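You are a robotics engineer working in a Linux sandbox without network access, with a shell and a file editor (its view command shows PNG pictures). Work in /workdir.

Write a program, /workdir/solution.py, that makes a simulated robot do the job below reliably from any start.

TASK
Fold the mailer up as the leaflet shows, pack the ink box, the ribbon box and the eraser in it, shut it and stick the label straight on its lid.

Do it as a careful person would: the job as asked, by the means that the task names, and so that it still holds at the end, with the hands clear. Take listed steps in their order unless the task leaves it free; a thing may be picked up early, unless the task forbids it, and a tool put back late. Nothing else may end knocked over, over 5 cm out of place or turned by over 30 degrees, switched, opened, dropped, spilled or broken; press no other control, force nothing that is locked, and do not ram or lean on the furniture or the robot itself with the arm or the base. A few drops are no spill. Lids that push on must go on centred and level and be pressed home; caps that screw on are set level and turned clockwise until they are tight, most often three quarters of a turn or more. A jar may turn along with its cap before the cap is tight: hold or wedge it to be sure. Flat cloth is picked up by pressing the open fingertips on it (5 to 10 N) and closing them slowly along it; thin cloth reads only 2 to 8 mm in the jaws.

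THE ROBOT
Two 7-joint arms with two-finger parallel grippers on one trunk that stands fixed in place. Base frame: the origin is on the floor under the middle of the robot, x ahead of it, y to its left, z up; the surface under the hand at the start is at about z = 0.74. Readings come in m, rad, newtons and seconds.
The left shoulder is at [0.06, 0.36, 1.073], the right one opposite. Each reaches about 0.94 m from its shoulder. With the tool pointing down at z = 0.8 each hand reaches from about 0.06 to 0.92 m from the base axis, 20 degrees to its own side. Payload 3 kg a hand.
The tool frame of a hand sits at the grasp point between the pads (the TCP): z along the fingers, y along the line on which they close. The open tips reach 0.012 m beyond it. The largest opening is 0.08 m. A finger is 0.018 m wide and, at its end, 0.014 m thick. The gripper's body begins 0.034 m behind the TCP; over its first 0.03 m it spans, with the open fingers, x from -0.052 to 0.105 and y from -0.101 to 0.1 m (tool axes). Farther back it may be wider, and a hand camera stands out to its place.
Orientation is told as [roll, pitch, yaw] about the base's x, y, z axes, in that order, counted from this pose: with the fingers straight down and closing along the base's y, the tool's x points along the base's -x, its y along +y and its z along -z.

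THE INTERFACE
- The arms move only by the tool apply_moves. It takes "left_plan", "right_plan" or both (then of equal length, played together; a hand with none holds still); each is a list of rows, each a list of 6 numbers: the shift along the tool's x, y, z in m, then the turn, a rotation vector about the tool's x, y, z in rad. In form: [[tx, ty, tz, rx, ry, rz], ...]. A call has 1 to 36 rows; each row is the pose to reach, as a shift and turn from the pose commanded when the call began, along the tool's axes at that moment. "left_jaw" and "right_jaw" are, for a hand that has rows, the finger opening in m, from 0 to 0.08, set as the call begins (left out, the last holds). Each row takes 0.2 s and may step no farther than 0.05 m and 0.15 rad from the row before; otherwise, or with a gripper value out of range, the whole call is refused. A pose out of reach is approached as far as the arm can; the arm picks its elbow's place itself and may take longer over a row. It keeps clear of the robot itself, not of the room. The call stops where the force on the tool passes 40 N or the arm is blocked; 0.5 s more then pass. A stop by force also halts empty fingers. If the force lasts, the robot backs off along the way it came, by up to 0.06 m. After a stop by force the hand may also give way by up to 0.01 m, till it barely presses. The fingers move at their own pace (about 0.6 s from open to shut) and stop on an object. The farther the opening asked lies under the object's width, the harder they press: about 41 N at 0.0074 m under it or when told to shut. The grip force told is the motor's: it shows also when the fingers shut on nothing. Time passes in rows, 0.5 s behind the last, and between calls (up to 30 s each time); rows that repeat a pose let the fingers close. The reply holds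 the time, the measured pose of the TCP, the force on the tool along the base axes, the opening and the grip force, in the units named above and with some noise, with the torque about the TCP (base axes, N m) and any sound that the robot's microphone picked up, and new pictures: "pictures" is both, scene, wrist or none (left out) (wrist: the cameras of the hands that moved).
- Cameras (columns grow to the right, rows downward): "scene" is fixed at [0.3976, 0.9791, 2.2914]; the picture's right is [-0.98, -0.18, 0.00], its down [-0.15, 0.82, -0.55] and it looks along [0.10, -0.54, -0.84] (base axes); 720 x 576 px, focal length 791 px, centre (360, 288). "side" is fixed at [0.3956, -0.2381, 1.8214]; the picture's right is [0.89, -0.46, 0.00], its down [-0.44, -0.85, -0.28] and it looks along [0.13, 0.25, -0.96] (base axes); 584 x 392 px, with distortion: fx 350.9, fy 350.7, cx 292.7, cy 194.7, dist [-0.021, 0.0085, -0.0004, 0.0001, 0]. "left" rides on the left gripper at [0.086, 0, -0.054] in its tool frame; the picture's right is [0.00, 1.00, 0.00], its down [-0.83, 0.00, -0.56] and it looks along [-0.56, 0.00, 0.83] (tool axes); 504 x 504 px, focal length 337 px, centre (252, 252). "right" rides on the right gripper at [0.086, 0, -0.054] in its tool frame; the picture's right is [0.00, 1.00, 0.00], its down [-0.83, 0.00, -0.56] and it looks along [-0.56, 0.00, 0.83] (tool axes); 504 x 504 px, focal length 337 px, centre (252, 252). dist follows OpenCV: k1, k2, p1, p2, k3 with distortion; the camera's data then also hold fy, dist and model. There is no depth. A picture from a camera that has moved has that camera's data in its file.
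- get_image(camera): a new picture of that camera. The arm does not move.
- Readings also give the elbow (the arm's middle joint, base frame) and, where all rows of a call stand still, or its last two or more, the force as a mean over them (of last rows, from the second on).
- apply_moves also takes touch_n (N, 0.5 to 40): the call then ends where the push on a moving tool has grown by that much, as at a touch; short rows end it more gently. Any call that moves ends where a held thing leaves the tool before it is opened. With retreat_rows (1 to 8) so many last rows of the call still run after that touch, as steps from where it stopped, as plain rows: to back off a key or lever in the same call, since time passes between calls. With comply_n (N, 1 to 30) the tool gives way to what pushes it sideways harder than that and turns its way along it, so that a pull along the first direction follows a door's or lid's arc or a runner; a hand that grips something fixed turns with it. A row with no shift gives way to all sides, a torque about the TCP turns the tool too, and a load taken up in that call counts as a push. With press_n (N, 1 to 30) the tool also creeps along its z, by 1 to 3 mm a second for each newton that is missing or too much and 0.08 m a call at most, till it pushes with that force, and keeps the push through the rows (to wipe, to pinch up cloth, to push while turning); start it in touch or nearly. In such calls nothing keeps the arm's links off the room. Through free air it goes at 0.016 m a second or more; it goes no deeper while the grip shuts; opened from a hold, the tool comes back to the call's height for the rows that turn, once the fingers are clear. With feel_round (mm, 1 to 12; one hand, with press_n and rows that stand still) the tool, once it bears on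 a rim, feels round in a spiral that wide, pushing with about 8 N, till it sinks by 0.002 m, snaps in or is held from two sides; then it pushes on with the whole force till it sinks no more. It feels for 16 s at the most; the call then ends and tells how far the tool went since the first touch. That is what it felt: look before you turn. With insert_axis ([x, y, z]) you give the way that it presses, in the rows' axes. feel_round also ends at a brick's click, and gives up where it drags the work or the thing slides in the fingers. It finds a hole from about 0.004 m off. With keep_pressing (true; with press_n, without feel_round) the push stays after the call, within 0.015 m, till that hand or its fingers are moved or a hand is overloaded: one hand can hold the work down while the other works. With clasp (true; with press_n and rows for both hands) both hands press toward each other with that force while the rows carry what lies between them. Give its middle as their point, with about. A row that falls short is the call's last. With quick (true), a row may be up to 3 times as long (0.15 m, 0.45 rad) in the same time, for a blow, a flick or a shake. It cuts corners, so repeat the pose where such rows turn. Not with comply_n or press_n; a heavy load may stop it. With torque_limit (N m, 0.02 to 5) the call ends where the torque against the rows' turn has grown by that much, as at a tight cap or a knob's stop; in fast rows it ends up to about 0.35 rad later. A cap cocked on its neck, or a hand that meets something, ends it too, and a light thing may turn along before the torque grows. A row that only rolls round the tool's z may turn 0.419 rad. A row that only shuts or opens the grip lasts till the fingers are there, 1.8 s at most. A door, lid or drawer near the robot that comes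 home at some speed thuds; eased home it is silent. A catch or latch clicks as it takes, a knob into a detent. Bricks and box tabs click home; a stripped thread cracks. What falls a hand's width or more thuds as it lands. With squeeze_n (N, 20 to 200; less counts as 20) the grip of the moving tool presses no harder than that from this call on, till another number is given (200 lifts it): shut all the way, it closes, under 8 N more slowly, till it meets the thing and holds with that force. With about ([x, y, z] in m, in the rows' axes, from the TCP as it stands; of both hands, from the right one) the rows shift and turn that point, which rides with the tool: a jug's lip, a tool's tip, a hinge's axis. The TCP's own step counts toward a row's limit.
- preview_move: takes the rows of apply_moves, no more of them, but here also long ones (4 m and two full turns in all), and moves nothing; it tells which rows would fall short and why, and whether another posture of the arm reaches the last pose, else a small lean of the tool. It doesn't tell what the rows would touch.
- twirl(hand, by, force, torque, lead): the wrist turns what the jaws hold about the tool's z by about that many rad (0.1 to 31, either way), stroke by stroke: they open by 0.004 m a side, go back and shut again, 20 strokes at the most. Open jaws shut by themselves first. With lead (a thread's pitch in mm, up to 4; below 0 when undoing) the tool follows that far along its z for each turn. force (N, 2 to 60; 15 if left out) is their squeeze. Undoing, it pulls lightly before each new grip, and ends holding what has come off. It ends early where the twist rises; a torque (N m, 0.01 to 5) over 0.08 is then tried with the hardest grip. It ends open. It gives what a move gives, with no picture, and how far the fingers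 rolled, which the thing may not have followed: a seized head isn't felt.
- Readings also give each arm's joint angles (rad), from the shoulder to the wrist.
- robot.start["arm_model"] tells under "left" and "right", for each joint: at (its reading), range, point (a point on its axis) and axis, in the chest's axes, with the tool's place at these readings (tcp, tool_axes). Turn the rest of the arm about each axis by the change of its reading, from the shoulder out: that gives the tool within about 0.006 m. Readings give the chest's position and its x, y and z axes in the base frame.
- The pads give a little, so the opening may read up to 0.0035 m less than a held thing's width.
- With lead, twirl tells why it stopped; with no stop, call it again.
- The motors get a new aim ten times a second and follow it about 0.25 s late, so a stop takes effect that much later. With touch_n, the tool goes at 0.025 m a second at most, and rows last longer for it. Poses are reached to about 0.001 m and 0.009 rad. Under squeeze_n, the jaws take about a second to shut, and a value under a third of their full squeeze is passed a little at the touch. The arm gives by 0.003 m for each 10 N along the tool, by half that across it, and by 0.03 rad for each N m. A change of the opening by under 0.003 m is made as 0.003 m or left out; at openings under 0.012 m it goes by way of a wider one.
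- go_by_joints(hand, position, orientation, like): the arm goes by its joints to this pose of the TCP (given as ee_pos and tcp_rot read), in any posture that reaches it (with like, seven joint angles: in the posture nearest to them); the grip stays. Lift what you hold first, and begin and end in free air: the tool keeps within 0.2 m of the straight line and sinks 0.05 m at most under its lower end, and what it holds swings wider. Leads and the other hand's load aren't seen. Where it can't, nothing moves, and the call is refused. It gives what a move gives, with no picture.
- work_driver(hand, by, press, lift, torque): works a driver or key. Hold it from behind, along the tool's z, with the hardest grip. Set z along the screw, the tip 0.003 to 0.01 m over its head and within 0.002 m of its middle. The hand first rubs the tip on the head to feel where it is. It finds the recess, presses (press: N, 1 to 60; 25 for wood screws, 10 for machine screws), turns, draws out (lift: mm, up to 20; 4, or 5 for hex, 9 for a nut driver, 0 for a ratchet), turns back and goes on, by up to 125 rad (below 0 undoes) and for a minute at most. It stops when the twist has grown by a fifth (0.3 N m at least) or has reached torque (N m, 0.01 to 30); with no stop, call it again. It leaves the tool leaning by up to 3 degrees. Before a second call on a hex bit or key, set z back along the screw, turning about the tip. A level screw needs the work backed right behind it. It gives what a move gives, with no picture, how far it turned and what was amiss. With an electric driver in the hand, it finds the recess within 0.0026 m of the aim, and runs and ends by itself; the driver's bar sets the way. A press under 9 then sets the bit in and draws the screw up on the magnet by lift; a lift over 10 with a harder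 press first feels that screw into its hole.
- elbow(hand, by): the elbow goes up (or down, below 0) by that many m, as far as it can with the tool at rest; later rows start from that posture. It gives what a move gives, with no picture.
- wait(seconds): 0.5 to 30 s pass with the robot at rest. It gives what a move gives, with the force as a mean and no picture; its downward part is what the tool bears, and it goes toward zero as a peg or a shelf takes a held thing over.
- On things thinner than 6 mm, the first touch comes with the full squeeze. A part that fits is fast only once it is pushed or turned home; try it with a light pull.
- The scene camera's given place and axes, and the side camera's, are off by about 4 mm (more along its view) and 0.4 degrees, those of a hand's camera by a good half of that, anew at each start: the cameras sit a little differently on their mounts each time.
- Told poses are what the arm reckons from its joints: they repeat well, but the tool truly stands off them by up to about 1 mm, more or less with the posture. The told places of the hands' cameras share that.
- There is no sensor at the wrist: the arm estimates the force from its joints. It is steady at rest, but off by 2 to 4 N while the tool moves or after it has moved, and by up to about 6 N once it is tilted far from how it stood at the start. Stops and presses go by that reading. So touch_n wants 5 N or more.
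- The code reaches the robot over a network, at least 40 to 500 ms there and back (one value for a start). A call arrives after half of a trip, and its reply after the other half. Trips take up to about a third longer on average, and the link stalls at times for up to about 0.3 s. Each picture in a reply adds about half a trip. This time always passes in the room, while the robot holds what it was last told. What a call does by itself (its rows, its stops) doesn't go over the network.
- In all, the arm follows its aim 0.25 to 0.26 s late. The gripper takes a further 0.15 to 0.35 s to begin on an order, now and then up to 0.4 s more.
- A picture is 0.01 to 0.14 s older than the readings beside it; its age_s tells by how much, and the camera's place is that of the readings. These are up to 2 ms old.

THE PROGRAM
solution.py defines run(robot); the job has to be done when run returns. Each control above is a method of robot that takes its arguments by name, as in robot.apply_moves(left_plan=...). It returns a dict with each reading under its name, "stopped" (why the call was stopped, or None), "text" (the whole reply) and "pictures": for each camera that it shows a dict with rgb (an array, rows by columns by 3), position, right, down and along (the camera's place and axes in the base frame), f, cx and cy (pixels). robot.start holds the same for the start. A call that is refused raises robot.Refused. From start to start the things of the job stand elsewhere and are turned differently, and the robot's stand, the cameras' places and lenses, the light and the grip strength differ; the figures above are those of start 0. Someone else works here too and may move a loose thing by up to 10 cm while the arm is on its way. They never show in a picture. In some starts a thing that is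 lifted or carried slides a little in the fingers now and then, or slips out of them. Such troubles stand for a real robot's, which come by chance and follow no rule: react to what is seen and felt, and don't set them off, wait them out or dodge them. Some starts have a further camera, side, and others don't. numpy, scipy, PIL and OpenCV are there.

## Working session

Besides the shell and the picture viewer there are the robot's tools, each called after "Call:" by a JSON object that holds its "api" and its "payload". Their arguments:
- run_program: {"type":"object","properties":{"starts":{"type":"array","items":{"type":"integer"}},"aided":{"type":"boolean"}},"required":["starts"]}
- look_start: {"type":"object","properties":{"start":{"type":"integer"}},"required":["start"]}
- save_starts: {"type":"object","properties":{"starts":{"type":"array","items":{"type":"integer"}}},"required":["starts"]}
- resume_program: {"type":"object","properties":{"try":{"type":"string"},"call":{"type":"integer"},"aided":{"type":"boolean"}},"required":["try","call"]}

Start 0 reads:
clock: 0.0
left_ee_pos: [0.6383, 0.1944, 1.0013]
left_tcp_rot: [0.0, 0.0, 0.0]
left_wrist_force: [0.0, 0.0, 0.0]
left_moment: [0.0, 0.0, 0.0]
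left_opening: 0.0801
left_grasp_force: 0.2
left_joint angles: [0.216, 0.229, 0.065, 1.955, -0.017, 0.958, 0.29]
left_elbow: [0.207, 0.3221, 1.3619]
right_ee_pos: [0.6382, -0.2865, 0.9813]
right_tcp_rot: [0.0, 0.0, 0.0]
right_wrist_force: [0.0, 0.0, 0.0]
right_moment: [0.0, 0.0, 0.0]
right_opening: 0.0801
right_grasp_force: 0.0
right_joint angles: [0.096, 0.202, 0.031, 2.049, -0.009, 0.89, 0.133]
right_elbow: [0.2029, -0.344, 1.3661]
chest position: [-0.0, 0.0, 1.0731]
chest axes: [[1.0, -0.0002, 0.0], [0.0002, 1.0, 0.0], [0.0, 0.0, 1.0]]
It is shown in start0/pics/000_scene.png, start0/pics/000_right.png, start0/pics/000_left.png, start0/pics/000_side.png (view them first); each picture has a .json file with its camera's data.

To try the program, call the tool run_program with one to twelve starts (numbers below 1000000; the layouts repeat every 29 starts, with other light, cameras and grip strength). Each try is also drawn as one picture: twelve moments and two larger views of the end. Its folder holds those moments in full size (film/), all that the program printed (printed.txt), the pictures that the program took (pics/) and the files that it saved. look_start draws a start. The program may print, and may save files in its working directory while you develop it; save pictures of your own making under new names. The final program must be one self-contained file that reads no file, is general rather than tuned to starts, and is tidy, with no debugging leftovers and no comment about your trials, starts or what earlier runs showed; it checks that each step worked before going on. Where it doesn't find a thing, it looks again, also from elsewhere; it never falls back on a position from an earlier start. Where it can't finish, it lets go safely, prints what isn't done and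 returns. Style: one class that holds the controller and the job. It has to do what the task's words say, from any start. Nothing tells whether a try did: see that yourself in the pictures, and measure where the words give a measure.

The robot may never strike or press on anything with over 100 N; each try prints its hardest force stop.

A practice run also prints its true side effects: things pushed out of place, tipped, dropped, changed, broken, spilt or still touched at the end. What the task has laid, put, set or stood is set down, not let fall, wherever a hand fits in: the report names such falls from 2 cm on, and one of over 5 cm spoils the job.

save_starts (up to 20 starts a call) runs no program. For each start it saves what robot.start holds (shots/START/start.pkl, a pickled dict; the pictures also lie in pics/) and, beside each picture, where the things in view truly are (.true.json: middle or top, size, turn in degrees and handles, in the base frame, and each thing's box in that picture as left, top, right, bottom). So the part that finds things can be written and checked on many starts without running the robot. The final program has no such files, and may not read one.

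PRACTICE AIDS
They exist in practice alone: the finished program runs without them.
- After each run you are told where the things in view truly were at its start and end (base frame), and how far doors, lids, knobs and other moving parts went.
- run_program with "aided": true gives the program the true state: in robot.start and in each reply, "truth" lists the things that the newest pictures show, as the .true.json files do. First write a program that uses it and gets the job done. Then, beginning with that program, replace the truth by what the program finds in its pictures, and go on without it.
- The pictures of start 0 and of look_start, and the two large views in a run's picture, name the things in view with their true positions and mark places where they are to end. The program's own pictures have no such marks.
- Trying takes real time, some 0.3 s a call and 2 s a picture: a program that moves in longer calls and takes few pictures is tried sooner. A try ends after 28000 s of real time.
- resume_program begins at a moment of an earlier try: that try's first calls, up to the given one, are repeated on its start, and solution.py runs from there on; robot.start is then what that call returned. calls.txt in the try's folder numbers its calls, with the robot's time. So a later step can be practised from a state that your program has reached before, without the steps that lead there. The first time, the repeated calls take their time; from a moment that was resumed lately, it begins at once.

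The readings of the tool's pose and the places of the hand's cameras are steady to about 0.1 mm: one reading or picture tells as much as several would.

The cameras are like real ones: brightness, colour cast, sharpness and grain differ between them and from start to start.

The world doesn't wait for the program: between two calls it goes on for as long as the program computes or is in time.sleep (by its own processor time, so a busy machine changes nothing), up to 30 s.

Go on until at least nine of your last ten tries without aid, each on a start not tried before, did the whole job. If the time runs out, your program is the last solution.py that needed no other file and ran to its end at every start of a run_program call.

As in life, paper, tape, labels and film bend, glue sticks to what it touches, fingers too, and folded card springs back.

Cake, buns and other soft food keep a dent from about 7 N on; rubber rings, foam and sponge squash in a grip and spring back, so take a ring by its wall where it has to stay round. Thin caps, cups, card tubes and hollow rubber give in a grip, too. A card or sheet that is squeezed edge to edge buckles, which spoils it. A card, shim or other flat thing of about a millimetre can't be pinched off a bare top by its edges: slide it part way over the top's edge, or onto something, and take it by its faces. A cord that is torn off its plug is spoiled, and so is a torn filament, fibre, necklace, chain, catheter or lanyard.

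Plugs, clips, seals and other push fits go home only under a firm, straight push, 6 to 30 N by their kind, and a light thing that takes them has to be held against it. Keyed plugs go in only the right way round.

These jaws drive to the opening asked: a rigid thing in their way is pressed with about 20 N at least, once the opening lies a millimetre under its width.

```bash
cd /workdir; ls -laR . | head -50; cat start0/pics/*.json; nproc; free -g; python3 -V
```

```text
.:
total 16
drwxr-xr-x  4 agent agent 4096 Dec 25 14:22 .
drwxr-xr-x 22 root  root  4096 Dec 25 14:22 ..
drwxr-xr-x  2 agent agent 4096 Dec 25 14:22 pics
drwxr-xr-x  3 agent agent 4096 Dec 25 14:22 start0

./pics:
total 8
drwxr-xr-x 2 agent agent 4096 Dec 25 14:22 .
drwxr-xr-x 4 agent agent 4096 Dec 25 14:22 ..

./start0:
total 12
drwxr-xr-x 3 agent agent 4096 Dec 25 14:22 .
drwxr-xr-x 4 agent agent 4096 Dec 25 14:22 ..
drwxr-xr-x 2 agent agent 4096 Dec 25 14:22 pics

./start0/pics:
total 1580
drwxr-xr-x 2 agent agent   4096 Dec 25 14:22 .
drwxr-xr-x 3 agent agent   4096 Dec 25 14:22 ..
-rw-r--r-- 1 agent agent    195 Jan  1  1970 000_left.json
-rw-r--r-- 1 agent agent 368951 Jan  1  1970 000_left.png
-rw-r--r-- 1 agent agent    193 Jan  1  1970 000_right.json
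-rw-r--r-- 1 agent agent 358088 Jan  1  1970 000_right.png
-rw-r--r-- 1 agent agent    198 Jan  1  1970 000_scene.json
-rw-r--r-- 1 agent agent 541719 Jan  1  1970 000_scene.png
-rw-r--r-- 1 agent agent    277 Jan  1  1970 000_side.json
-rw-r--r-- 1 agent agent 313925 Jan  1  1970 000_side.png
{"position": [0.5525, 0.1936, 1.0558], "right": [0.0003, 1.0, -0.0002], "down": [0.8264, -0.0001, 0.5631], "along": [0.5631, -0.0003, -0.8265], "f": 337.1, "cx": 252.0, "cy": 252.0, "age_s": 0.1}{"position": [0.5518, -0.286, 1.036], "right": [0.0008, 1.0, -0.0], "down": [0.8262, -0.0006, 0.5634], "along": [0.5634, -0.0004, -0.8262], "f": 337.1, "cx": 252.0, "cy": 252.0, "age_s": 0.076}{"position": [0.3976, 0.9791, 2.2914], "right": [-0.9845, -0.1756, 0.0], "down": [-0.147, 0.8241, -0.5471], "along": [0.0961, -0.5386, -0.8371], "f": 791.3, "cx": 360.0, "cy": 288.0, "age_s": 0.089}{"position": [0.3956, -0.2381, 1.8214], "right": [0.8894, -0.4571, 0.0], "down": [-0.4386, -0.8534, -0.2818], "along": [0.1288, 0.2506, -0.9595], "f": 350.9, "cx": 292.7, "cy": 194.7, "fy": 350.7, "dist": [-0.021, 0.0085, -0.0004, 0.0001, 0], "model": "radial", "age_s": 0.101}2
               total        used        free      shared  buff/cache   available
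Mem:               3           0           3           0           0           3
Swap:              0           0           0
Python 3.13.15
```

View /workdir/start0/pics/000_scene.png

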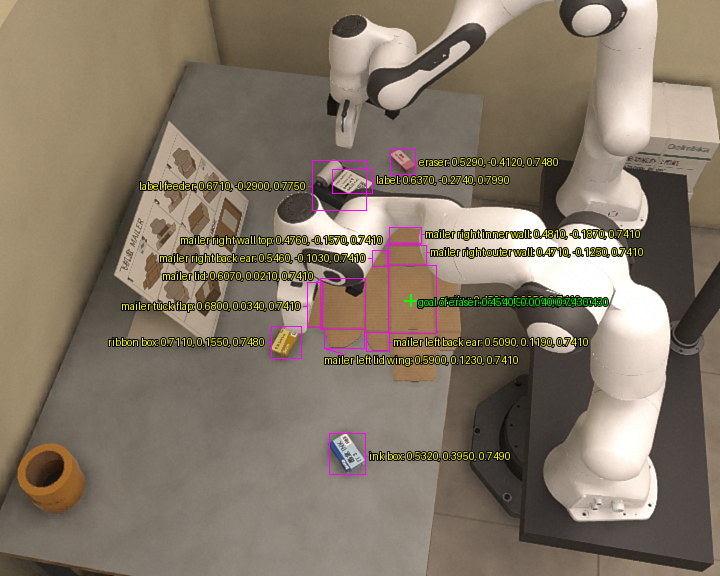

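View /workdir/start0/pics/000_right.png

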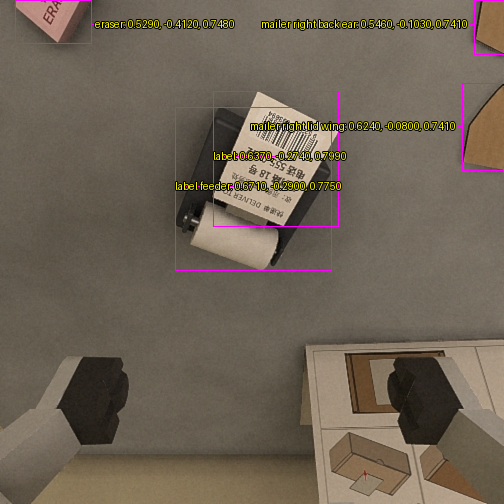

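View /workdir/start0/pics/000_left.png

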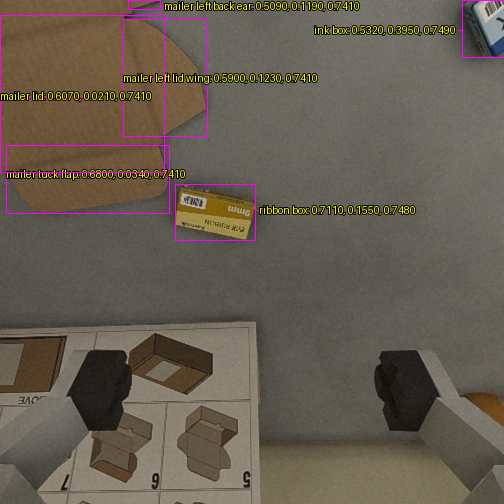

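View /workdir/start0/pics/000_side.png

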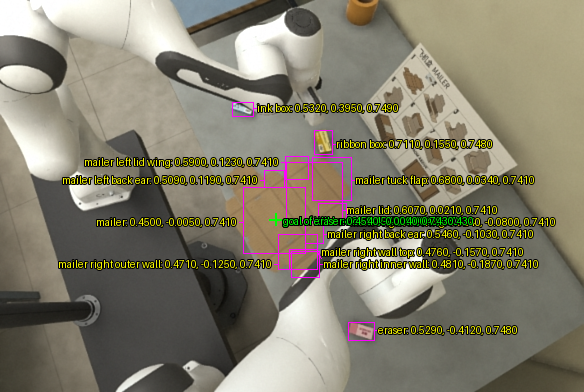

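Call:
{"api": "save_starts", "payload": {"starts": [0,1,2,3,4,5,6,7,8,9,10,11,12,13,14,15,16,17,18,19]}}

```text
shots/0: start.pkl, pics/000_scene.true.json, pics/000_right.true.json, pics/000_left.true.json, pics/000_side.true.json
shots/1: start.pkl, pics/000_scene.true.json, pics/000_right.true.json, pics/000_left.true.json, pics/000_side.true.json
shots/2: start.pkl, pics/000_scene.true.json, pics/000_right.true.json, pics/000_left.true.json, pics/000_side.true.json
shots/3: start.pkl, pics/000_scene.true.json, pics/000_right.true.json, pics/000_left.true.json, pics/000_side.true.json
shots/4: start.pkl, pics/000_scene.true.json, pics/000_right.true.json, pics/000_left.true.json, pics/000_side.true.json
shots/5: start.pkl, pics/000_scene.true.json, pics/000_right.true.json, pics/000_left.true.json, pics/000_side.true.json
shots/6: start.pkl, pics/000_scene.true.json, pics/000_right.true.json, pics/000_left.true.json, pics/000_side.true.json
shots/7: start.pkl, pics/000_scene.true.json, pics/000_right.true.json, pics/000_left.true.json, pics/000_side.true.json
shots/8: start.pkl, pics/000_scene.true.json, pics/000_right.true.json, pics/000_left.true.json, pics/000_side.true.json
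shots/9: start.pkl, pics/000_scene.true.json, pics/000_right.true.json, pics/000_left.true.json, pics/000_side.true.json
shots/10: start.pkl, pics/000_scene.true.json, pics/000_right.true.json, pics/000_left.true.json, pics/000_side.true.json
shots/11: start.pkl, pics/000_scene.true.json, pics/000_right.true.json, pics/000_left.true.json, pics/000_side.true.json
shots/12: start.pkl, pics/000_scene.true.json, pics/000_right.true.json, pics/000_left.true.json, pics/000_side.true.json
shots/13: start.pkl, pics/000_scene.true.json, pics/000_right.true.json, pics/000_left.true.json, pics/000_side.true.json
shots/14: start.pkl, pics/000_scene.true.json, pics/000_right.true.json, pics/000_left.true.json, pics/000_side.true.json
shots/15: start.pkl, pics/000_scene.true.json, pics/000_right.true.json, pics/000_left.true.json, pics/000_side.true.json
shots/16: start.pkl, pics/000_scene.true.json, pics/000_right.true.json, pics/000_left.true.json, pics/000_side.true.json
shots/17: start.pkl, pics/000_scene.true.json, pics/000_right.true.json, pics/000_left.true.json, pics/000_side.true.json
shots/18: start.pkl, pics/000_scene.true.json, pics/000_right.true.json, pics/000_left.true.json, pics/000_side.true.json
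shots/19: start.pkl, pics/000_scene.true.json, pics/000_right.true.json, pics/000_left.true.json, pics/000_side.true.json
```

Call:
{"api": "save_starts", "payload": {"starts": [20,21,22,23,24,25,26,27,28]}}

```text
shots/20: start.pkl, pics/000_scene.true.json, pics/000_right.true.json, pics/000_left.true.json, pics/000_side.true.json
shots/21: start.pkl, pics/000_scene.true.json, pics/000_right.true.json, pics/000_left.true.json, pics/000_side.true.json
shots/22: start.pkl, pics/000_scene.true.json, pics/000_right.true.json, pics/000_left.true.json, pics/000_side.true.json
shots/23: start.pkl, pics/000_scene.true.json, pics/000_right.true.json, pics/000_left.true.json, pics/000_side.true.json
shots/24: start.pkl, pics/000_scene.true.json, pics/000_right.true.json, pics/000_left.true.json, pics/000_side.true.json
shots/25: start.pkl, pics/000_scene.true.json, pics/000_right.true.json, pics/000_left.true.json, pics/000_side.true.json
shots/26: start.pkl, pics/000_scene.true.json, pics/000_right.true.json, pics/000_left.true.json, pics/000_side.true.json
shots/27: start.pkl, pics/000_scene.true.json, pics/000_right.true.json, pics/000_left.true.json, pics/000_side.true.json
shots/28: start.pkl, pics/000_scene.true.json, pics/000_right.true.json, pics/000_left.true.json, pics/000_side.true.json
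```

```bash
cd /workdir; ls -R shots/0; cat shots/0/pics/000_scene.true.json; echo; python3 -c "
import pickle
d=pickle.load(open('shots/0/start.pkl','rb'))
for k,v in d.items():
    if k=='pictures': print(k,{c:list(p.keys()) for c,p in v.items()})
    else: print(k,v)
"; pip list 2>/dev/null
```

```text
shots/0:
pics
start.pkl

shots/0/pics:
000_left.json
000_left.png
000_left.true.json
000_right.json
000_right.png
000_right.true.json
000_scene.json
000_scene.png
000_scene.true.json
000_side.json
000_side.png
000_side.true.json
{"time_s": 0.0, "things": [{"name": "mailer", "centre": [0.45, -0.005, 0.741], "size": [0.186, 0.103, 0.003], "yaw": -80.0, "tilt": 0, "foot_top_z": [0.74, 0.743], "box": [388, 265, 436, 333]}, {"name": "ink box", "centre": [0.532, 0.395, 0.749], "size": [0.072, 0.044, 0.018], "yaw": -47.0, "tilt": 0, "foot_top_z": [0.74, 0.758], "box": [329, 433, 365, 474]}, {"name": "mailer inside", "top": [0.454, -0.004, 0.743], "size": [0.142, 0.076], "yaw": -80.0}, {"name": "ribbon box", "centre": [0.711, 0.155, 0.748], "size": [0.076, 0.04, 0.017], "yaw": -104.0, "tilt": 0, "foot_top_z": [0.74, 0.757], "box": [271, 326, 301, 358]}, {"name": "eraser", "centre": [0.529, -0.412, 0.748], "size": [0.066, 0.03, 0.017], "yaw": 136.0, "tilt": 0, "foot_top_z": [0.74, 0.757], "box": [390, 149, 415, 174]}, {"name": "label", "centre": [0.637, -0.274, 0.799], "size": [0.06, 0.08, 0.0], "yaw": -115.0, "tilt": 0, "foot_top_z": [0.799, 0.8], "box": [332, 169, 372, 193]}, {"name": "label feeder", "centre": [0.671, -0.29, 0.775], "size": [0.1, 0.105, 0.071], "yaw": -115.0, "tilt": 0, "foot_top_z": [0.74, 0.811], "box": [312, 160, 366, 210]}, {"name": "mailer left lid wing", "centre": [0.59, 0.123, 0.741], "handles": [[0.597, 0.144, 0.741]], "moves": "turns", "axis": [0.99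, 0.17, 0.0], "pivot": [0.591, 0.102, 0.741], "now": 0.0, "shut_open": [90.0, 0.0], "box": [324, 329, 364, 348]}, {"name": "mailer left back ear", "centre": [0.509, 0.119, 0.741], "handles": [[0.503, 0.135, 0.741]], "moves": "turns", "axis": [0.99, 0.17, 0.0], "pivot": [0.515, 0.097, 0.741], "now": 0.0, "shut_open": [90.0, 0.0], "box": [366, 332, 389, 351]}, {"name": "mailer right inner wall", "centre": [0.481, -0.187, 0.741], "handles": [[0.484, -0.207, 0.741]], "moves": "turns", "axis": [-0.99, -0.17, 0.0], "pivot": [0.476, -0.16, 0.741], "now": -0.0, "shut_open": [90.0, 0.0], "box": [389, 227, 421, 243]}, {"name": "mailer tuck flap", "centre": [0.68, 0.034, 0.741], "handles": [[0.697, 0.037, 0.741]], "moves": "turns", "axis": [0.17, -0.99, 0.0], "pivot": [0.656, 0.03, 0.741], "now": -0.0, "shut_open": [90.0, 0.0], "box": [307, 282, 322, 327]}, {"name": "mailer lid", "centre": [0.607, 0.021, 0.741], "moves": "turns", "axis": [0.17, -0.99, 0.0], "pivot": [0.557, 0.013, 0.741], "now": -0.0, "shut_open": [90.0, 0.0], "box": [320, 278, 365, 329]}, {"name": "mailer right back ear", "centre": [0.546, -0.103, 0.741], "handles": [[0.545, -0.12, 0.741]], "moves": "turns", "axis": [-0.99, -0.17, 0.0], "pivot": [0.545, -0.08, 0.741], "now": 0.0, "shut_open": [90.0, 0.0], "box": [372, 250, 387, 266]}, {"name": "mailer right lid wing", "centre": [0.624, -0.08, 0.741], "handles": [[0.637, -0.097, 0.741]], "moves": "turns", "axis": [-0.99, -0.17, 0.0], "pivot": [0.619, -0.06, 0.741], "now": 0.0, "shut_open": [90.0, 0.0]}, {"name": "mailer right wall top", "centre": [0.476, -0.157, 0.741], "moves": "turns", "axis": [-0.99, -0.17, 0.0], "pivot": [0.475, -0.153, 0.741], "now": -0.0, "shut_open": [90.0, 0.0], "box": [389, 243, 420, 245]}, {"name": "mailer right outer wall", "centre": [0.471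, -0.125, 0.741], "moves": "turns", "axis": [-0.99, -0.17, 0.0], "pivot": [0.466, -0.097, 0.741], "now": -0.0, "shut_open": [90.0, 0.0], "box": [388, 245, 426, 265]}]}
stopped None
text clock: 0.0
left_ee_pos: [0.6383, 0.1944, 1.0013]
left_tcp_rot: [0.0, 0.0, 0.0]
left_wrist_force: [0.0, 0.0, 0.0]
left_moment: [0.0, 0.0, 0.0]
left_opening: 0.0801
left_grasp_force: 0.2
left_joint angles: [0.216, 0.229, 0.065, 1.955, -0.017, 0.958, 0.29]
left_elbow: [0.207, 0.3221, 1.3619]
right_ee_pos: [0.6382, -0.2865, 0.9813]
right_tcp_rot: [0.0, 0.0, 0.0]
right_wrist_force: [0.0, 0.0, 0.0]
right_moment: [0.0, 0.0, 0.0]
right_opening: 0.0801
right_grasp_force: 0.0
right_joint angles: [0.096, 0.202, 0.031, 2.049, -0.009, 0.89, 0.133]
right_elbow: [0.2029, -0.344, 1.3661]
chest position: [-0.0, 0.0, 1.0731]
chest axes: [[1.0, -0.0002, 0.0], [0.0002, 1.0, 0.0], [0.0, 0.0, 1.0]]
clock 0.0
left_ee_pos [0.6383, 0.1944, 1.0013]
left_tcp_rot [0.0, 0.0, 0.0]
left_wrist_force [0.0, 0.0, 0.0]
left_moment [0.0, 0.0, 0.0]
left_opening 0.0801
left_grasp_force 0.2
left_joint angles [0.216, 0.229, 0.065, 1.955, -0.017, 0.958, 0.29]
left_elbow [0.207, 0.3221, 1.3619]
right_ee_pos [0.6382, -0.2865, 0.9813]
right_tcp_rot [0.0, 0.0, 0.0]
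right_wrist_force [0.0, 0.0, 0.0]
right_moment [0.0, 0.0, 0.0]
right_opening 0.0801
right_grasp_force 0.0
right_joint angles [0.096, 0.202, 0.031, 2.049, -0.009, 0.89, 0.133]
right_elbow [0.2029, -0.344, 1.3661]
chest position [-0.0, 0.0, 1.0731]
chest axes [[1.0, -0.0002, 0.0], [0.0002, 1.0, 0.0], [0.0, 0.0, 1.0]]
pictures {'scene': ['position', 'right', 'down', 'along', 'f', 'cx', 'cy', 'age_s', 'rgb'], 'right': ['position', 'right', 'down', 'along', 'f', 'cx', 'cy', 'age_s', 'rgb'], 'left': ['position', 'right', 'down', 'along', 'f', 'cx', 'cy', 'age_s', 'rgb'], 'side': ['position', 'right', 'down', 'along', 'f', 'cx', 'cy', 'fy', 'dist', 'model', 'age_s', 'rgb']}
arm_model {'left': {'at': [0.21694, 0.22934, 0.06528, 1.95547, -0.01815, 0.95731, 0.2906], 'range': [[-2.86234, 2.86234], [-1.72788, 1.72788], [-2.86234, 2.86234], [0.10472, 3.03687], [-2.86234, 2.86234], [-0.57596, 3.12414], [-3.64774, 2.07694]], 'point': [[0.06, 0.36, 0.0], [0.06, 0.36, 0.0], [0.1302, 0.3445, 0.3077], [0.2073, 0.322, 0.289], [0.554, 0.2198, 0.1354], [0.554, 0.2198, 0.1354], [0.6383, 0.1945, 0.0284]], 'axis': [[0.0, 0.0, -1.0], [0.2152, 0.9766, 0.0], [-0.222, 0.0489, -0.9738], [0.2768, 0.9608, -0.0148], [-0.7833, 0.2345, 0.5758], [0.2869, 0.958, 0.0], [0.0, 0.0, 1.0]], 'slides': [False, False, False, False, False, False, False], 'tcp': [0.6383, 0.1945, -0.0716], 'tool_axes': [[-1.0, 0.0004, 0.0], [0.0004, 1.0, 0.0], [0.0, 0.0, -1.0]]}, 'right': {'at': [0.09634, 0.20298, 0.03124, 2.04884, -0.00803, 0.89012, 0.13265], 'range': [[-2.86234, 2.86234], [-1.72788, 1.72788], [-2.86234, 2.86234], [0.10472, 3.03687], [-2.86234, 2.86234], [-0.57596, 3.12414], [-3.64774, 2.07694]], 'point': [[0.06, -0.36, 0.0], [0.06, -0.36, 0.0], [0.1234, -0.3539, 0.3095], [0.2035, -0.3435, 0.2929], [0.5509, -0.2981,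 0.1153], [0.5509, -0.2981, 0.1153], [0.6381, -0.2865, 0.0083]], 'axis': [[0.0, 0.0, 1.0], [-0.0962, 0.9954, 0.0], [0.2006, 0.0194, 0.9795], [-0.1266, 0.9919, 0.0063], [0.7703, 0.1023, -0.6295], [-0.1317, 0.9913, 0.0], [-0.0003, 0.0, -1.0]], 'slides': [False, False, False, False, False, False, False], 'tcp': [0.6381, -0.2865, -0.0917], 'tool_axes': [[-1.0, 0.0005, 0.0003], [0.0005, 1.0, 0.0], [-0.0003, 0.0, -1.0]]}}
```

```bash
cd /workdir; python3 -c "
import json,glob
for s in range(29):
    T={}
    for f in glob.glob(f'shots/{s}/pics/*.true.json'):
        for t in json.load(open(f))['things']: T[t['name']]=t
    print(s, end=' ')
    for n in ['mailer','ink box','ribbon box','eraser','label','label feeder']:
        t=T.get(n)
        print(n[:7], (t['centre'],t['size'],t['yaw']) if t else None, end=' | ' if n not in('ribbon box',) else '\n     ')
    print()
"; python3 -c "
import numpy,scipy,cv2,PIL;print(numpy.__version__,scipy.__version__,cv2.__version__,PIL.__version__)"; python3 -c "import matplotlib"; python3 -c "import mujoco"
```

```text
0 mailer ([0.45, -0.005, 0.741], [0.186, 0.103, 0.003], -80.0) | ink box ([0.532, 0.395, 0.749], [0.072, 0.044, 0.018], -47.0) | ribbon  ([0.711, 0.155, 0.748], [0.076, 0.04, 0.017], -104.0)
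     eraser ([0.529, -0.412, 0.748], [0.066, 0.03, 0.017], 136.0) | label ([0.637, -0.274, 0.799], [0.06, 0.08, 0.0], -115.0) | label f ([0.671, -0.29, 0.775], [0.1, 0.105, 0.071], -115.0) | 
1 mailer ([0.391, -0.034, 0.741], [0.186, 0.103, 0.003], -96.0) | ink box ([0.596, 0.282, 0.749], [0.072, 0.044, 0.018], -81.0) | ribbon  ([0.394, 0.29, 0.748], [0.076, 0.04, 0.017], 144.0)
     eraser ([0.387, -0.313, 0.748], [0.066, 0.03, 0.017], 104.0) | label ([0.531, -0.258, 0.799], [0.06, 0.08, 0.0], -121.0) | label f ([0.563, -0.277, 0.775], [0.1, 0.105, 0.071], -121.0) | 
2 mailer ([0.476, 0.051, 0.741], [0.186, 0.103, 0.003], 28.0) | ink box ([0.423, 0.411, 0.749], [0.072, 0.044, 0.018], -11.0) | ribbon  ([0.545, 0.335, 0.748], [0.076, 0.04, 0.017], 27.0)
     eraser ([0.308, -0.22, 0.748], [0.066, 0.03, 0.017], -180.0) | label ([0.375, -0.295, 0.799], [0.06, 0.08, 0.0], -88.0) | label f ([0.413, -0.294, 0.775], [0.1, 0.105, 0.071], -88.0) | 
3 mailer ([0.555, 0.04, 0.741], [0.186, 0.103, 0.003], -76.0) | ink box ([0.466, 0.297, 0.749], [0.072, 0.044, 0.018], -122.0) | ribbon  ([0.593, 0.362, 0.748], [0.076, 0.04, 0.017], 146.0)
     eraser ([0.466, -0.362, 0.748], [0.066, 0.03, 0.017], -115.0) | label ([0.744, -0.151, 0.799], [0.06, 0.08, 0.0], -110.0) | label f None | 
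4 mailer ([0.413, -0.049, 0.741], [0.186, 0.103, 0.003], 19.0) | ink box ([0.361, 0.313, 0.749], [0.072, 0.044, 0.018], -81.0) | ribbon  ([0.539, 0.192, 0.748], [0.076, 0.04, 0.017], 159.0)
     eraser ([0.341, -0.247, 0.748], [0.066, 0.03, 0.017], -28.0) | label ([0.38, -0.369, 0.799], [0.06, 0.08, 0.0], -82.0) | label f ([0.417, -0.364, 0.775], [0.1, 0.105, 0.071], -82.0) | 
5 mailer ([0.343, 0.099, 0.741], [0.186, 0.103, 0.003], -89.0) | ink box ([0.6, 0.305, 0.749], [0.072, 0.044, 0.018], 147.0) | ribbon  ([0.447, 0.388, 0.748], [0.076, 0.04, 0.017], -24.0)
     eraser ([0.38, -0.286, 0.748], [0.066, 0.03, 0.017], -8.0) | label ([0.559, -0.169, 0.799], [0.06, 0.08, 0.0], -73.0) | label f ([0.595, -0.158, 0.775], [0.1, 0.105, 0.071], -73.0) | 
6 mailer ([0.475, -0.048, 0.741], [0.186, 0.103, 0.003], -80.0) | ink box ([0.675, 0.277, 0.749], [0.072, 0.044, 0.018], 176.0) | ribbon  ([0.636, 0.173, 0.748], [0.076, 0.04, 0.017], -150.0)
     eraser ([0.39, -0.411, 0.748], [0.066, 0.03, 0.017], -149.0) | label ([0.484, -0.345, 0.799], [0.06, 0.08, 0.0], -122.0) | label f ([0.515, -0.365, 0.775], [0.1, 0.105, 0.071], -122.0) | 
7 mailer ([0.363, 0.064, 0.741], [0.186, 0.103, 0.003], -100.0) | ink box ([0.329, 0.321, 0.749], [0.072, 0.044, 0.018], 30.0) | ribbon  ([0.566, 0.289, 0.748], [0.076, 0.04, 0.017], -138.0)
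     eraser ([0.325, -0.27, 0.748], [0.066, 0.03, 0.017], 105.0) | label ([0.449, -0.319, 0.799], [0.06, 0.08, 0.0], -118.0) | label f None | 
8 mailer ([0.499, -0.031, 0.741], [0.186, 0.103, 0.003], 10.0) | ink box ([0.366, 0.261, 0.749], [0.072, 0.044, 0.018], -153.0) | ribbon  ([0.604, 0.253, 0.748], [0.076, 0.04, 0.017], 99.0)
     eraser ([0.397, -0.195, 0.748], [0.066, 0.03, 0.017], -88.0) | label ([0.631, -0.239, 0.799], [0.06, 0.08, 0.0], -61.0) | label f ([0.664, -0.221, 0.775], [0.1, 0.105, 0.071], -61.0) | 
9 mailer ([0.421, 0.105, 0.741], [0.186, 0.103, 0.003], -119.0) | ink box ([0.37, 0.336, 0.749], [0.072, 0.044, 0.018], -69.0) | ribbon  ([0.674, 0.222, 0.748], [0.076, 0.04, 0.017], 102.0)
     eraser ([0.395, -0.314, 0.748], [0.066, 0.03, 0.017], -136.0) | label ([0.545, -0.303, 0.799], [0.06, 0.08, 0.0], -92.0) | label f ([0.583, -0.304, 0.775], [0.1, 0.105, 0.071], -92.0) | 
10 mailer ([0.545, 0.076, 0.741], [0.186, 0.103, 0.003], 171.0) | ink box ([0.402, 0.272, 0.749], [0.072, 0.044, 0.018], -20.0) | ribbon  ([0.539, 0.277, 0.748], [0.076, 0.04, 0.017], -94.0)
     eraser ([0.421, -0.369, 0.748], [0.066, 0.03, 0.017], 63.0) | label ([0.693, -0.199, 0.799], [0.06, 0.08, 0.0], -120.0) | label f ([0.726, -0.218, 0.775], [0.1, 0.105, 0.071], -120.0) | 
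11 mailer ([0.528, -0.016, 0.741], [0.186, 0.103, 0.003], 81.0) | ink box ([0.431, 0.269, 0.749], [0.072, 0.044, 0.018], -32.0) | ribbon  ([0.548, 0.263, 0.748], [0.076, 0.04, 0.017], -162.0)
     eraser ([0.477, -0.301, 0.748], [0.066, 0.03, 0.017], -165.0) | label ([0.698, -0.284, 0.799], [0.06, 0.08, 0.0], -116.0) | label f ([0.732, -0.301, 0.775], [0.1, 0.105, 0.071], -116.0) | 
12 mailer ([0.553, 0.06, 0.741], [0.186, 0.103, 0.003], 76.0) | ink box ([0.443, 0.409, 0.749], [0.072, 0.044, 0.018], 161.0) | ribbon  ([0.489, 0.311, 0.748], [0.076, 0.04, 0.017], -142.0)
     eraser ([0.404, -0.229, 0.748], [0.066, 0.03, 0.017], -19.0) | label ([0.5, -0.293, 0.799], [0.06, 0.08, 0.0], -63.0) | label f ([0.533, -0.276, 0.775], [0.1, 0.105, 0.071], -63.0) | 
13 mailer ([0.443, 0.005, 0.741], [0.186, 0.103, 0.003], -114.0) | ink box ([0.408, 0.339, 0.749], [0.072, 0.044, 0.018], -128.0) | ribbon  ([0.634, 0.24, 0.748], [0.076, 0.04, 0.017], 126.0)
     eraser ([0.56, -0.211, 0.748], [0.066, 0.03, 0.017], 24.0) | label ([0.553, -0.317, 0.799], [0.06, 0.08, 0.0], -121.0) | label f ([0.585, -0.336, 0.775], [0.1, 0.105, 0.071], -121.0) | 
14 mailer ([0.488, 0.113, 0.741], [0.186, 0.103, 0.003], 155.0) | ink box ([0.525, 0.386, 0.749], [0.072, 0.044, 0.018], -8.0) | ribbon  ([0.374, 0.342, 0.748], [0.076, 0.04, 0.017], 57.0)
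     eraser ([0.431, -0.217, 0.748], [0.066, 0.03, 0.017], 18.0) | label ([0.549, -0.191, 0.799], [0.06, 0.08, 0.0], -124.0) | label f ([0.58, -0.212, 0.775], [0.1, 0.105, 0.071], -124.0) | 
15 mailer ([0.635, -0.078, 0.741], [0.186, 0.103, 0.003], -13.0) | ink box ([0.465, 0.262, 0.749], [0.072, 0.044, 0.018], 158.0) | ribbon  ([0.469, 0.087, 0.748], [0.076, 0.04, 0.017], -119.0)
     eraser ([0.552, -0.285, 0.748], [0.066, 0.03, 0.017], 77.0) | label ([0.681, -0.296, 0.799], [0.06, 0.08, 0.0], -111.0) | label f ([0.716, -0.309, 0.775], [0.1, 0.105, 0.071], -111.0) | 
16 mailer ([0.454, -0.014, 0.741], [0.186, 0.103, 0.003], -85.0) | ink box ([0.584, 0.256, 0.749], [0.072, 0.044, 0.018], -146.0) | ribbon  ([0.611, 0.391, 0.748], [0.076, 0.04, 0.017], 67.0)
     eraser ([0.57, -0.343, 0.748], [0.066, 0.03, 0.017], -16.0) | label ([0.652, -0.262, 0.799], [0.06, 0.08, 0.0], -79.0) | label f ([0.689, -0.254, 0.775], [0.1, 0.105, 0.071], -79.0) | 
17 mailer ([0.514, 0.064, 0.741], [0.186, 0.103, 0.003], -177.0) | ink box ([0.388, 0.25, 0.749], [0.072, 0.044, 0.018], 12.0) | ribbon  ([0.536, 0.371, 0.748], [0.076, 0.04, 0.017], 109.0)
     eraser ([0.383, -0.298, 0.748], [0.066, 0.03, 0.017], 40.0) | label ([0.53, -0.31, 0.799], [0.06, 0.08, 0.0], -90.0) | label f ([0.567, -0.31, 0.775], [0.1, 0.105, 0.071], -90.0) | 
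18 mailer ([0.45, -0.082, 0.741], [0.186, 0.103, 0.003], -54.0) | ink box ([0.52, 0.305, 0.749], [0.072, 0.044, 0.018], -77.0) | ribbon  ([0.592, 0.185, 0.748], [0.076, 0.04, 0.017], 103.0)
     eraser ([0.362, -0.421, 0.748], [0.066, 0.03, 0.017], -57.0) | label ([0.535, -0.394, 0.799], [0.06, 0.08, 0.0], -76.0) | label f ([0.572, -0.386, 0.775], [0.1, 0.105, 0.071], -76.0) | 
19 mailer ([0.509, -0.154, 0.741], [0.186, 0.103, 0.003], -111.0) | ink box ([0.475, 0.297, 0.749], [0.072, 0.044, 0.018], 147.0) | ribbon  ([0.425, 0.112, 0.748], [0.076, 0.04, 0.017], -18.0)
     eraser ([0.514, -0.454, 0.748], [0.066, 0.03, 0.017], -138.0) | label ([0.645, -0.428, 0.799], [0.06, 0.08, 0.0], -75.0) | label f ([0.681, -0.418, 0.775], [0.1, 0.105, 0.071], -75.0) | 
20 mailer ([0.679, 0.073, 0.741], [0.186, 0.103, 0.003], 75.0) | ink box ([0.432, 0.384, 0.749], [0.072, 0.044, 0.018], -138.0) | ribbon  ([0.682, 0.363, 0.748], [0.076, 0.04, 0.017], 106.0)
     eraser ([0.42, -0.148, 0.748], [0.066, 0.03, 0.017], -71.0) | label ([0.51, -0.316, 0.799], [0.06, 0.08, 0.0], -57.0) | label f ([0.541, -0.296, 0.775], [0.1, 0.105, 0.071], -57.0) | 
21 mailer ([0.463, -0.05, 0.741], [0.186, 0.103, 0.003], -19.0) | ink box ([0.431, 0.293, 0.749], [0.072, 0.044, 0.018], -175.0) | ribbon  ([0.598, 0.248, 0.748], [0.076, 0.04, 0.017], -90.0)
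     eraser ([0.61, -0.281, 0.748], [0.066, 0.03, 0.017], -3.0) | label ([0.481, -0.416, 0.799], [0.06, 0.08, 0.0], -74.0) | label f ([0.517, -0.406, 0.775], [0.1, 0.105, 0.071], -74.0) | 
22 mailer ([0.475, -0.057, 0.741], [0.186, 0.103, 0.003], -82.0) | ink box ([0.33, 0.28, 0.749], [0.072, 0.044, 0.018], 89.0) | ribbon  ([0.523, 0.218, 0.748], [0.076, 0.04, 0.017], -14.0)
     eraser ([0.287, -0.267, 0.748], [0.066, 0.03, 0.017], -151.0) | label ([0.377, -0.411, 0.799], [0.06, 0.08, 0.0], -88.0) | label f ([0.415, -0.41, 0.775], [0.1, 0.105, 0.071], -88.0) | 
23 mailer ([0.483, 0.024, 0.741], [0.186, 0.103, 0.003], -17.0) | ink box ([0.526, 0.379, 0.749], [0.072, 0.044, 0.018], -5.0) | ribbon  ([0.393, 0.361, 0.748], [0.076, 0.04, 0.017], 154.0)
     eraser ([0.435, -0.188, 0.748], [0.066, 0.03, 0.017], 58.0) | label ([0.545, -0.194, 0.799], [0.06, 0.08, 0.0], -108.0) | label f ([0.581, -0.205, 0.775], [0.1, 0.105, 0.071], -108.0) | 
24 mailer ([0.348, -0.107, 0.741], [0.186, 0.103, 0.003], -74.0) | ink box ([0.369, 0.189, 0.749], [0.072, 0.044, 0.018], 75.0) | ribbon  ([0.52, 0.143, 0.748], [0.076, 0.04, 0.017], 113.0)
     eraser ([0.239, -0.312, 0.748], [0.066, 0.03, 0.017], 71.0) | label ([0.518, -0.308, 0.799], [0.06, 0.08, 0.0], -70.0) | label f ([0.553, -0.296, 0.775], [0.1, 0.105, 0.071], -70.0) | 
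25 mailer ([0.55, -0.055, 0.741], [0.186, 0.103, 0.003], 163.0) | ink box ([0.445, 0.159, 0.749], [0.072, 0.044, 0.018], -66.0) | ribbon  ([0.535, 0.203, 0.748], [0.076, 0.04, 0.017], 79.0)
     eraser ([0.4, -0.314, 0.748], [0.066, 0.03, 0.017], 125.0) | label ([0.593, -0.371, 0.799], [0.06, 0.08, 0.0], -55.0) | label f ([0.623, -0.349, 0.775], [0.1, 0.105, 0.071], -55.0) | 
26 mailer ([0.333, 0.085, 0.741], [0.186, 0.103, 0.003], -101.0) | ink box ([0.45, 0.395, 0.749], [0.072, 0.044, 0.018], 92.0) | ribbon  ([0.617, 0.31, 0.748], [0.076, 0.04, 0.017], -163.0)
     eraser ([0.339, -0.237, 0.748], [0.066, 0.03, 0.017], 115.0) | label ([0.522, -0.169, 0.799], [0.06, 0.08, 0.0], -93.0) | label f ([0.559, -0.171, 0.775], [0.1, 0.105, 0.071], -93.0) | 
27 mailer ([0.411, 0.074, 0.741], [0.186, 0.103, 0.003], -140.0) | ink box ([0.429, 0.342, 0.749], [0.072, 0.044, 0.018], 23.0) | ribbon  ([0.596, 0.353, 0.748], [0.076, 0.04, 0.017], -35.0)
     eraser ([0.301, -0.212, 0.748], [0.066, 0.03, 0.017], 48.0) | label ([0.487, -0.239, 0.799], [0.06, 0.08, 0.0], -107.0) | label f ([0.523, -0.25, 0.775], [0.1, 0.105, 0.071], -107.0) | 
28 mailer ([0.46, 0.002, 0.741], [0.186, 0.103, 0.003], -123.0) | ink box ([0.401, 0.281, 0.749], [0.072, 0.044, 0.018], -74.0) | ribbon  ([0.541, 0.272, 0.748], [0.076, 0.04, 0.017], 31.0)
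     eraser ([0.403, -0.277, 0.748], [0.066, 0.03, 0.017], 147.0) | label ([0.573, -0.256, 0.799], [0.06, 0.08, 0.0], -122.0) | label f ([0.605, -0.276, 0.775], [0.1, 0.105, 0.071], -122.0) | 
2.3.5 1.16.1 4.12.0 12.3.0Traceback (most recent call last):
  File "<string>", line 1, in <module>
    import matplotlib
ModuleNotFoundError: No module named 'matplotlib'
```

```bash
cd /workdir; mkdir -p tmp; python3 -c "
from PIL import Image
for k in range(0,29,6):
    W=Image.new('RGB',(720*3,576*2))
    for i in range(6):
        if k+i<29: W.paste(Image.open(f'shots/{k+i}/pics/000_scene.png'),(720*(i%3),576*(i//3)))
    W.save(f'tmp/m{k}.png')
"
```

```text
(no output)
```

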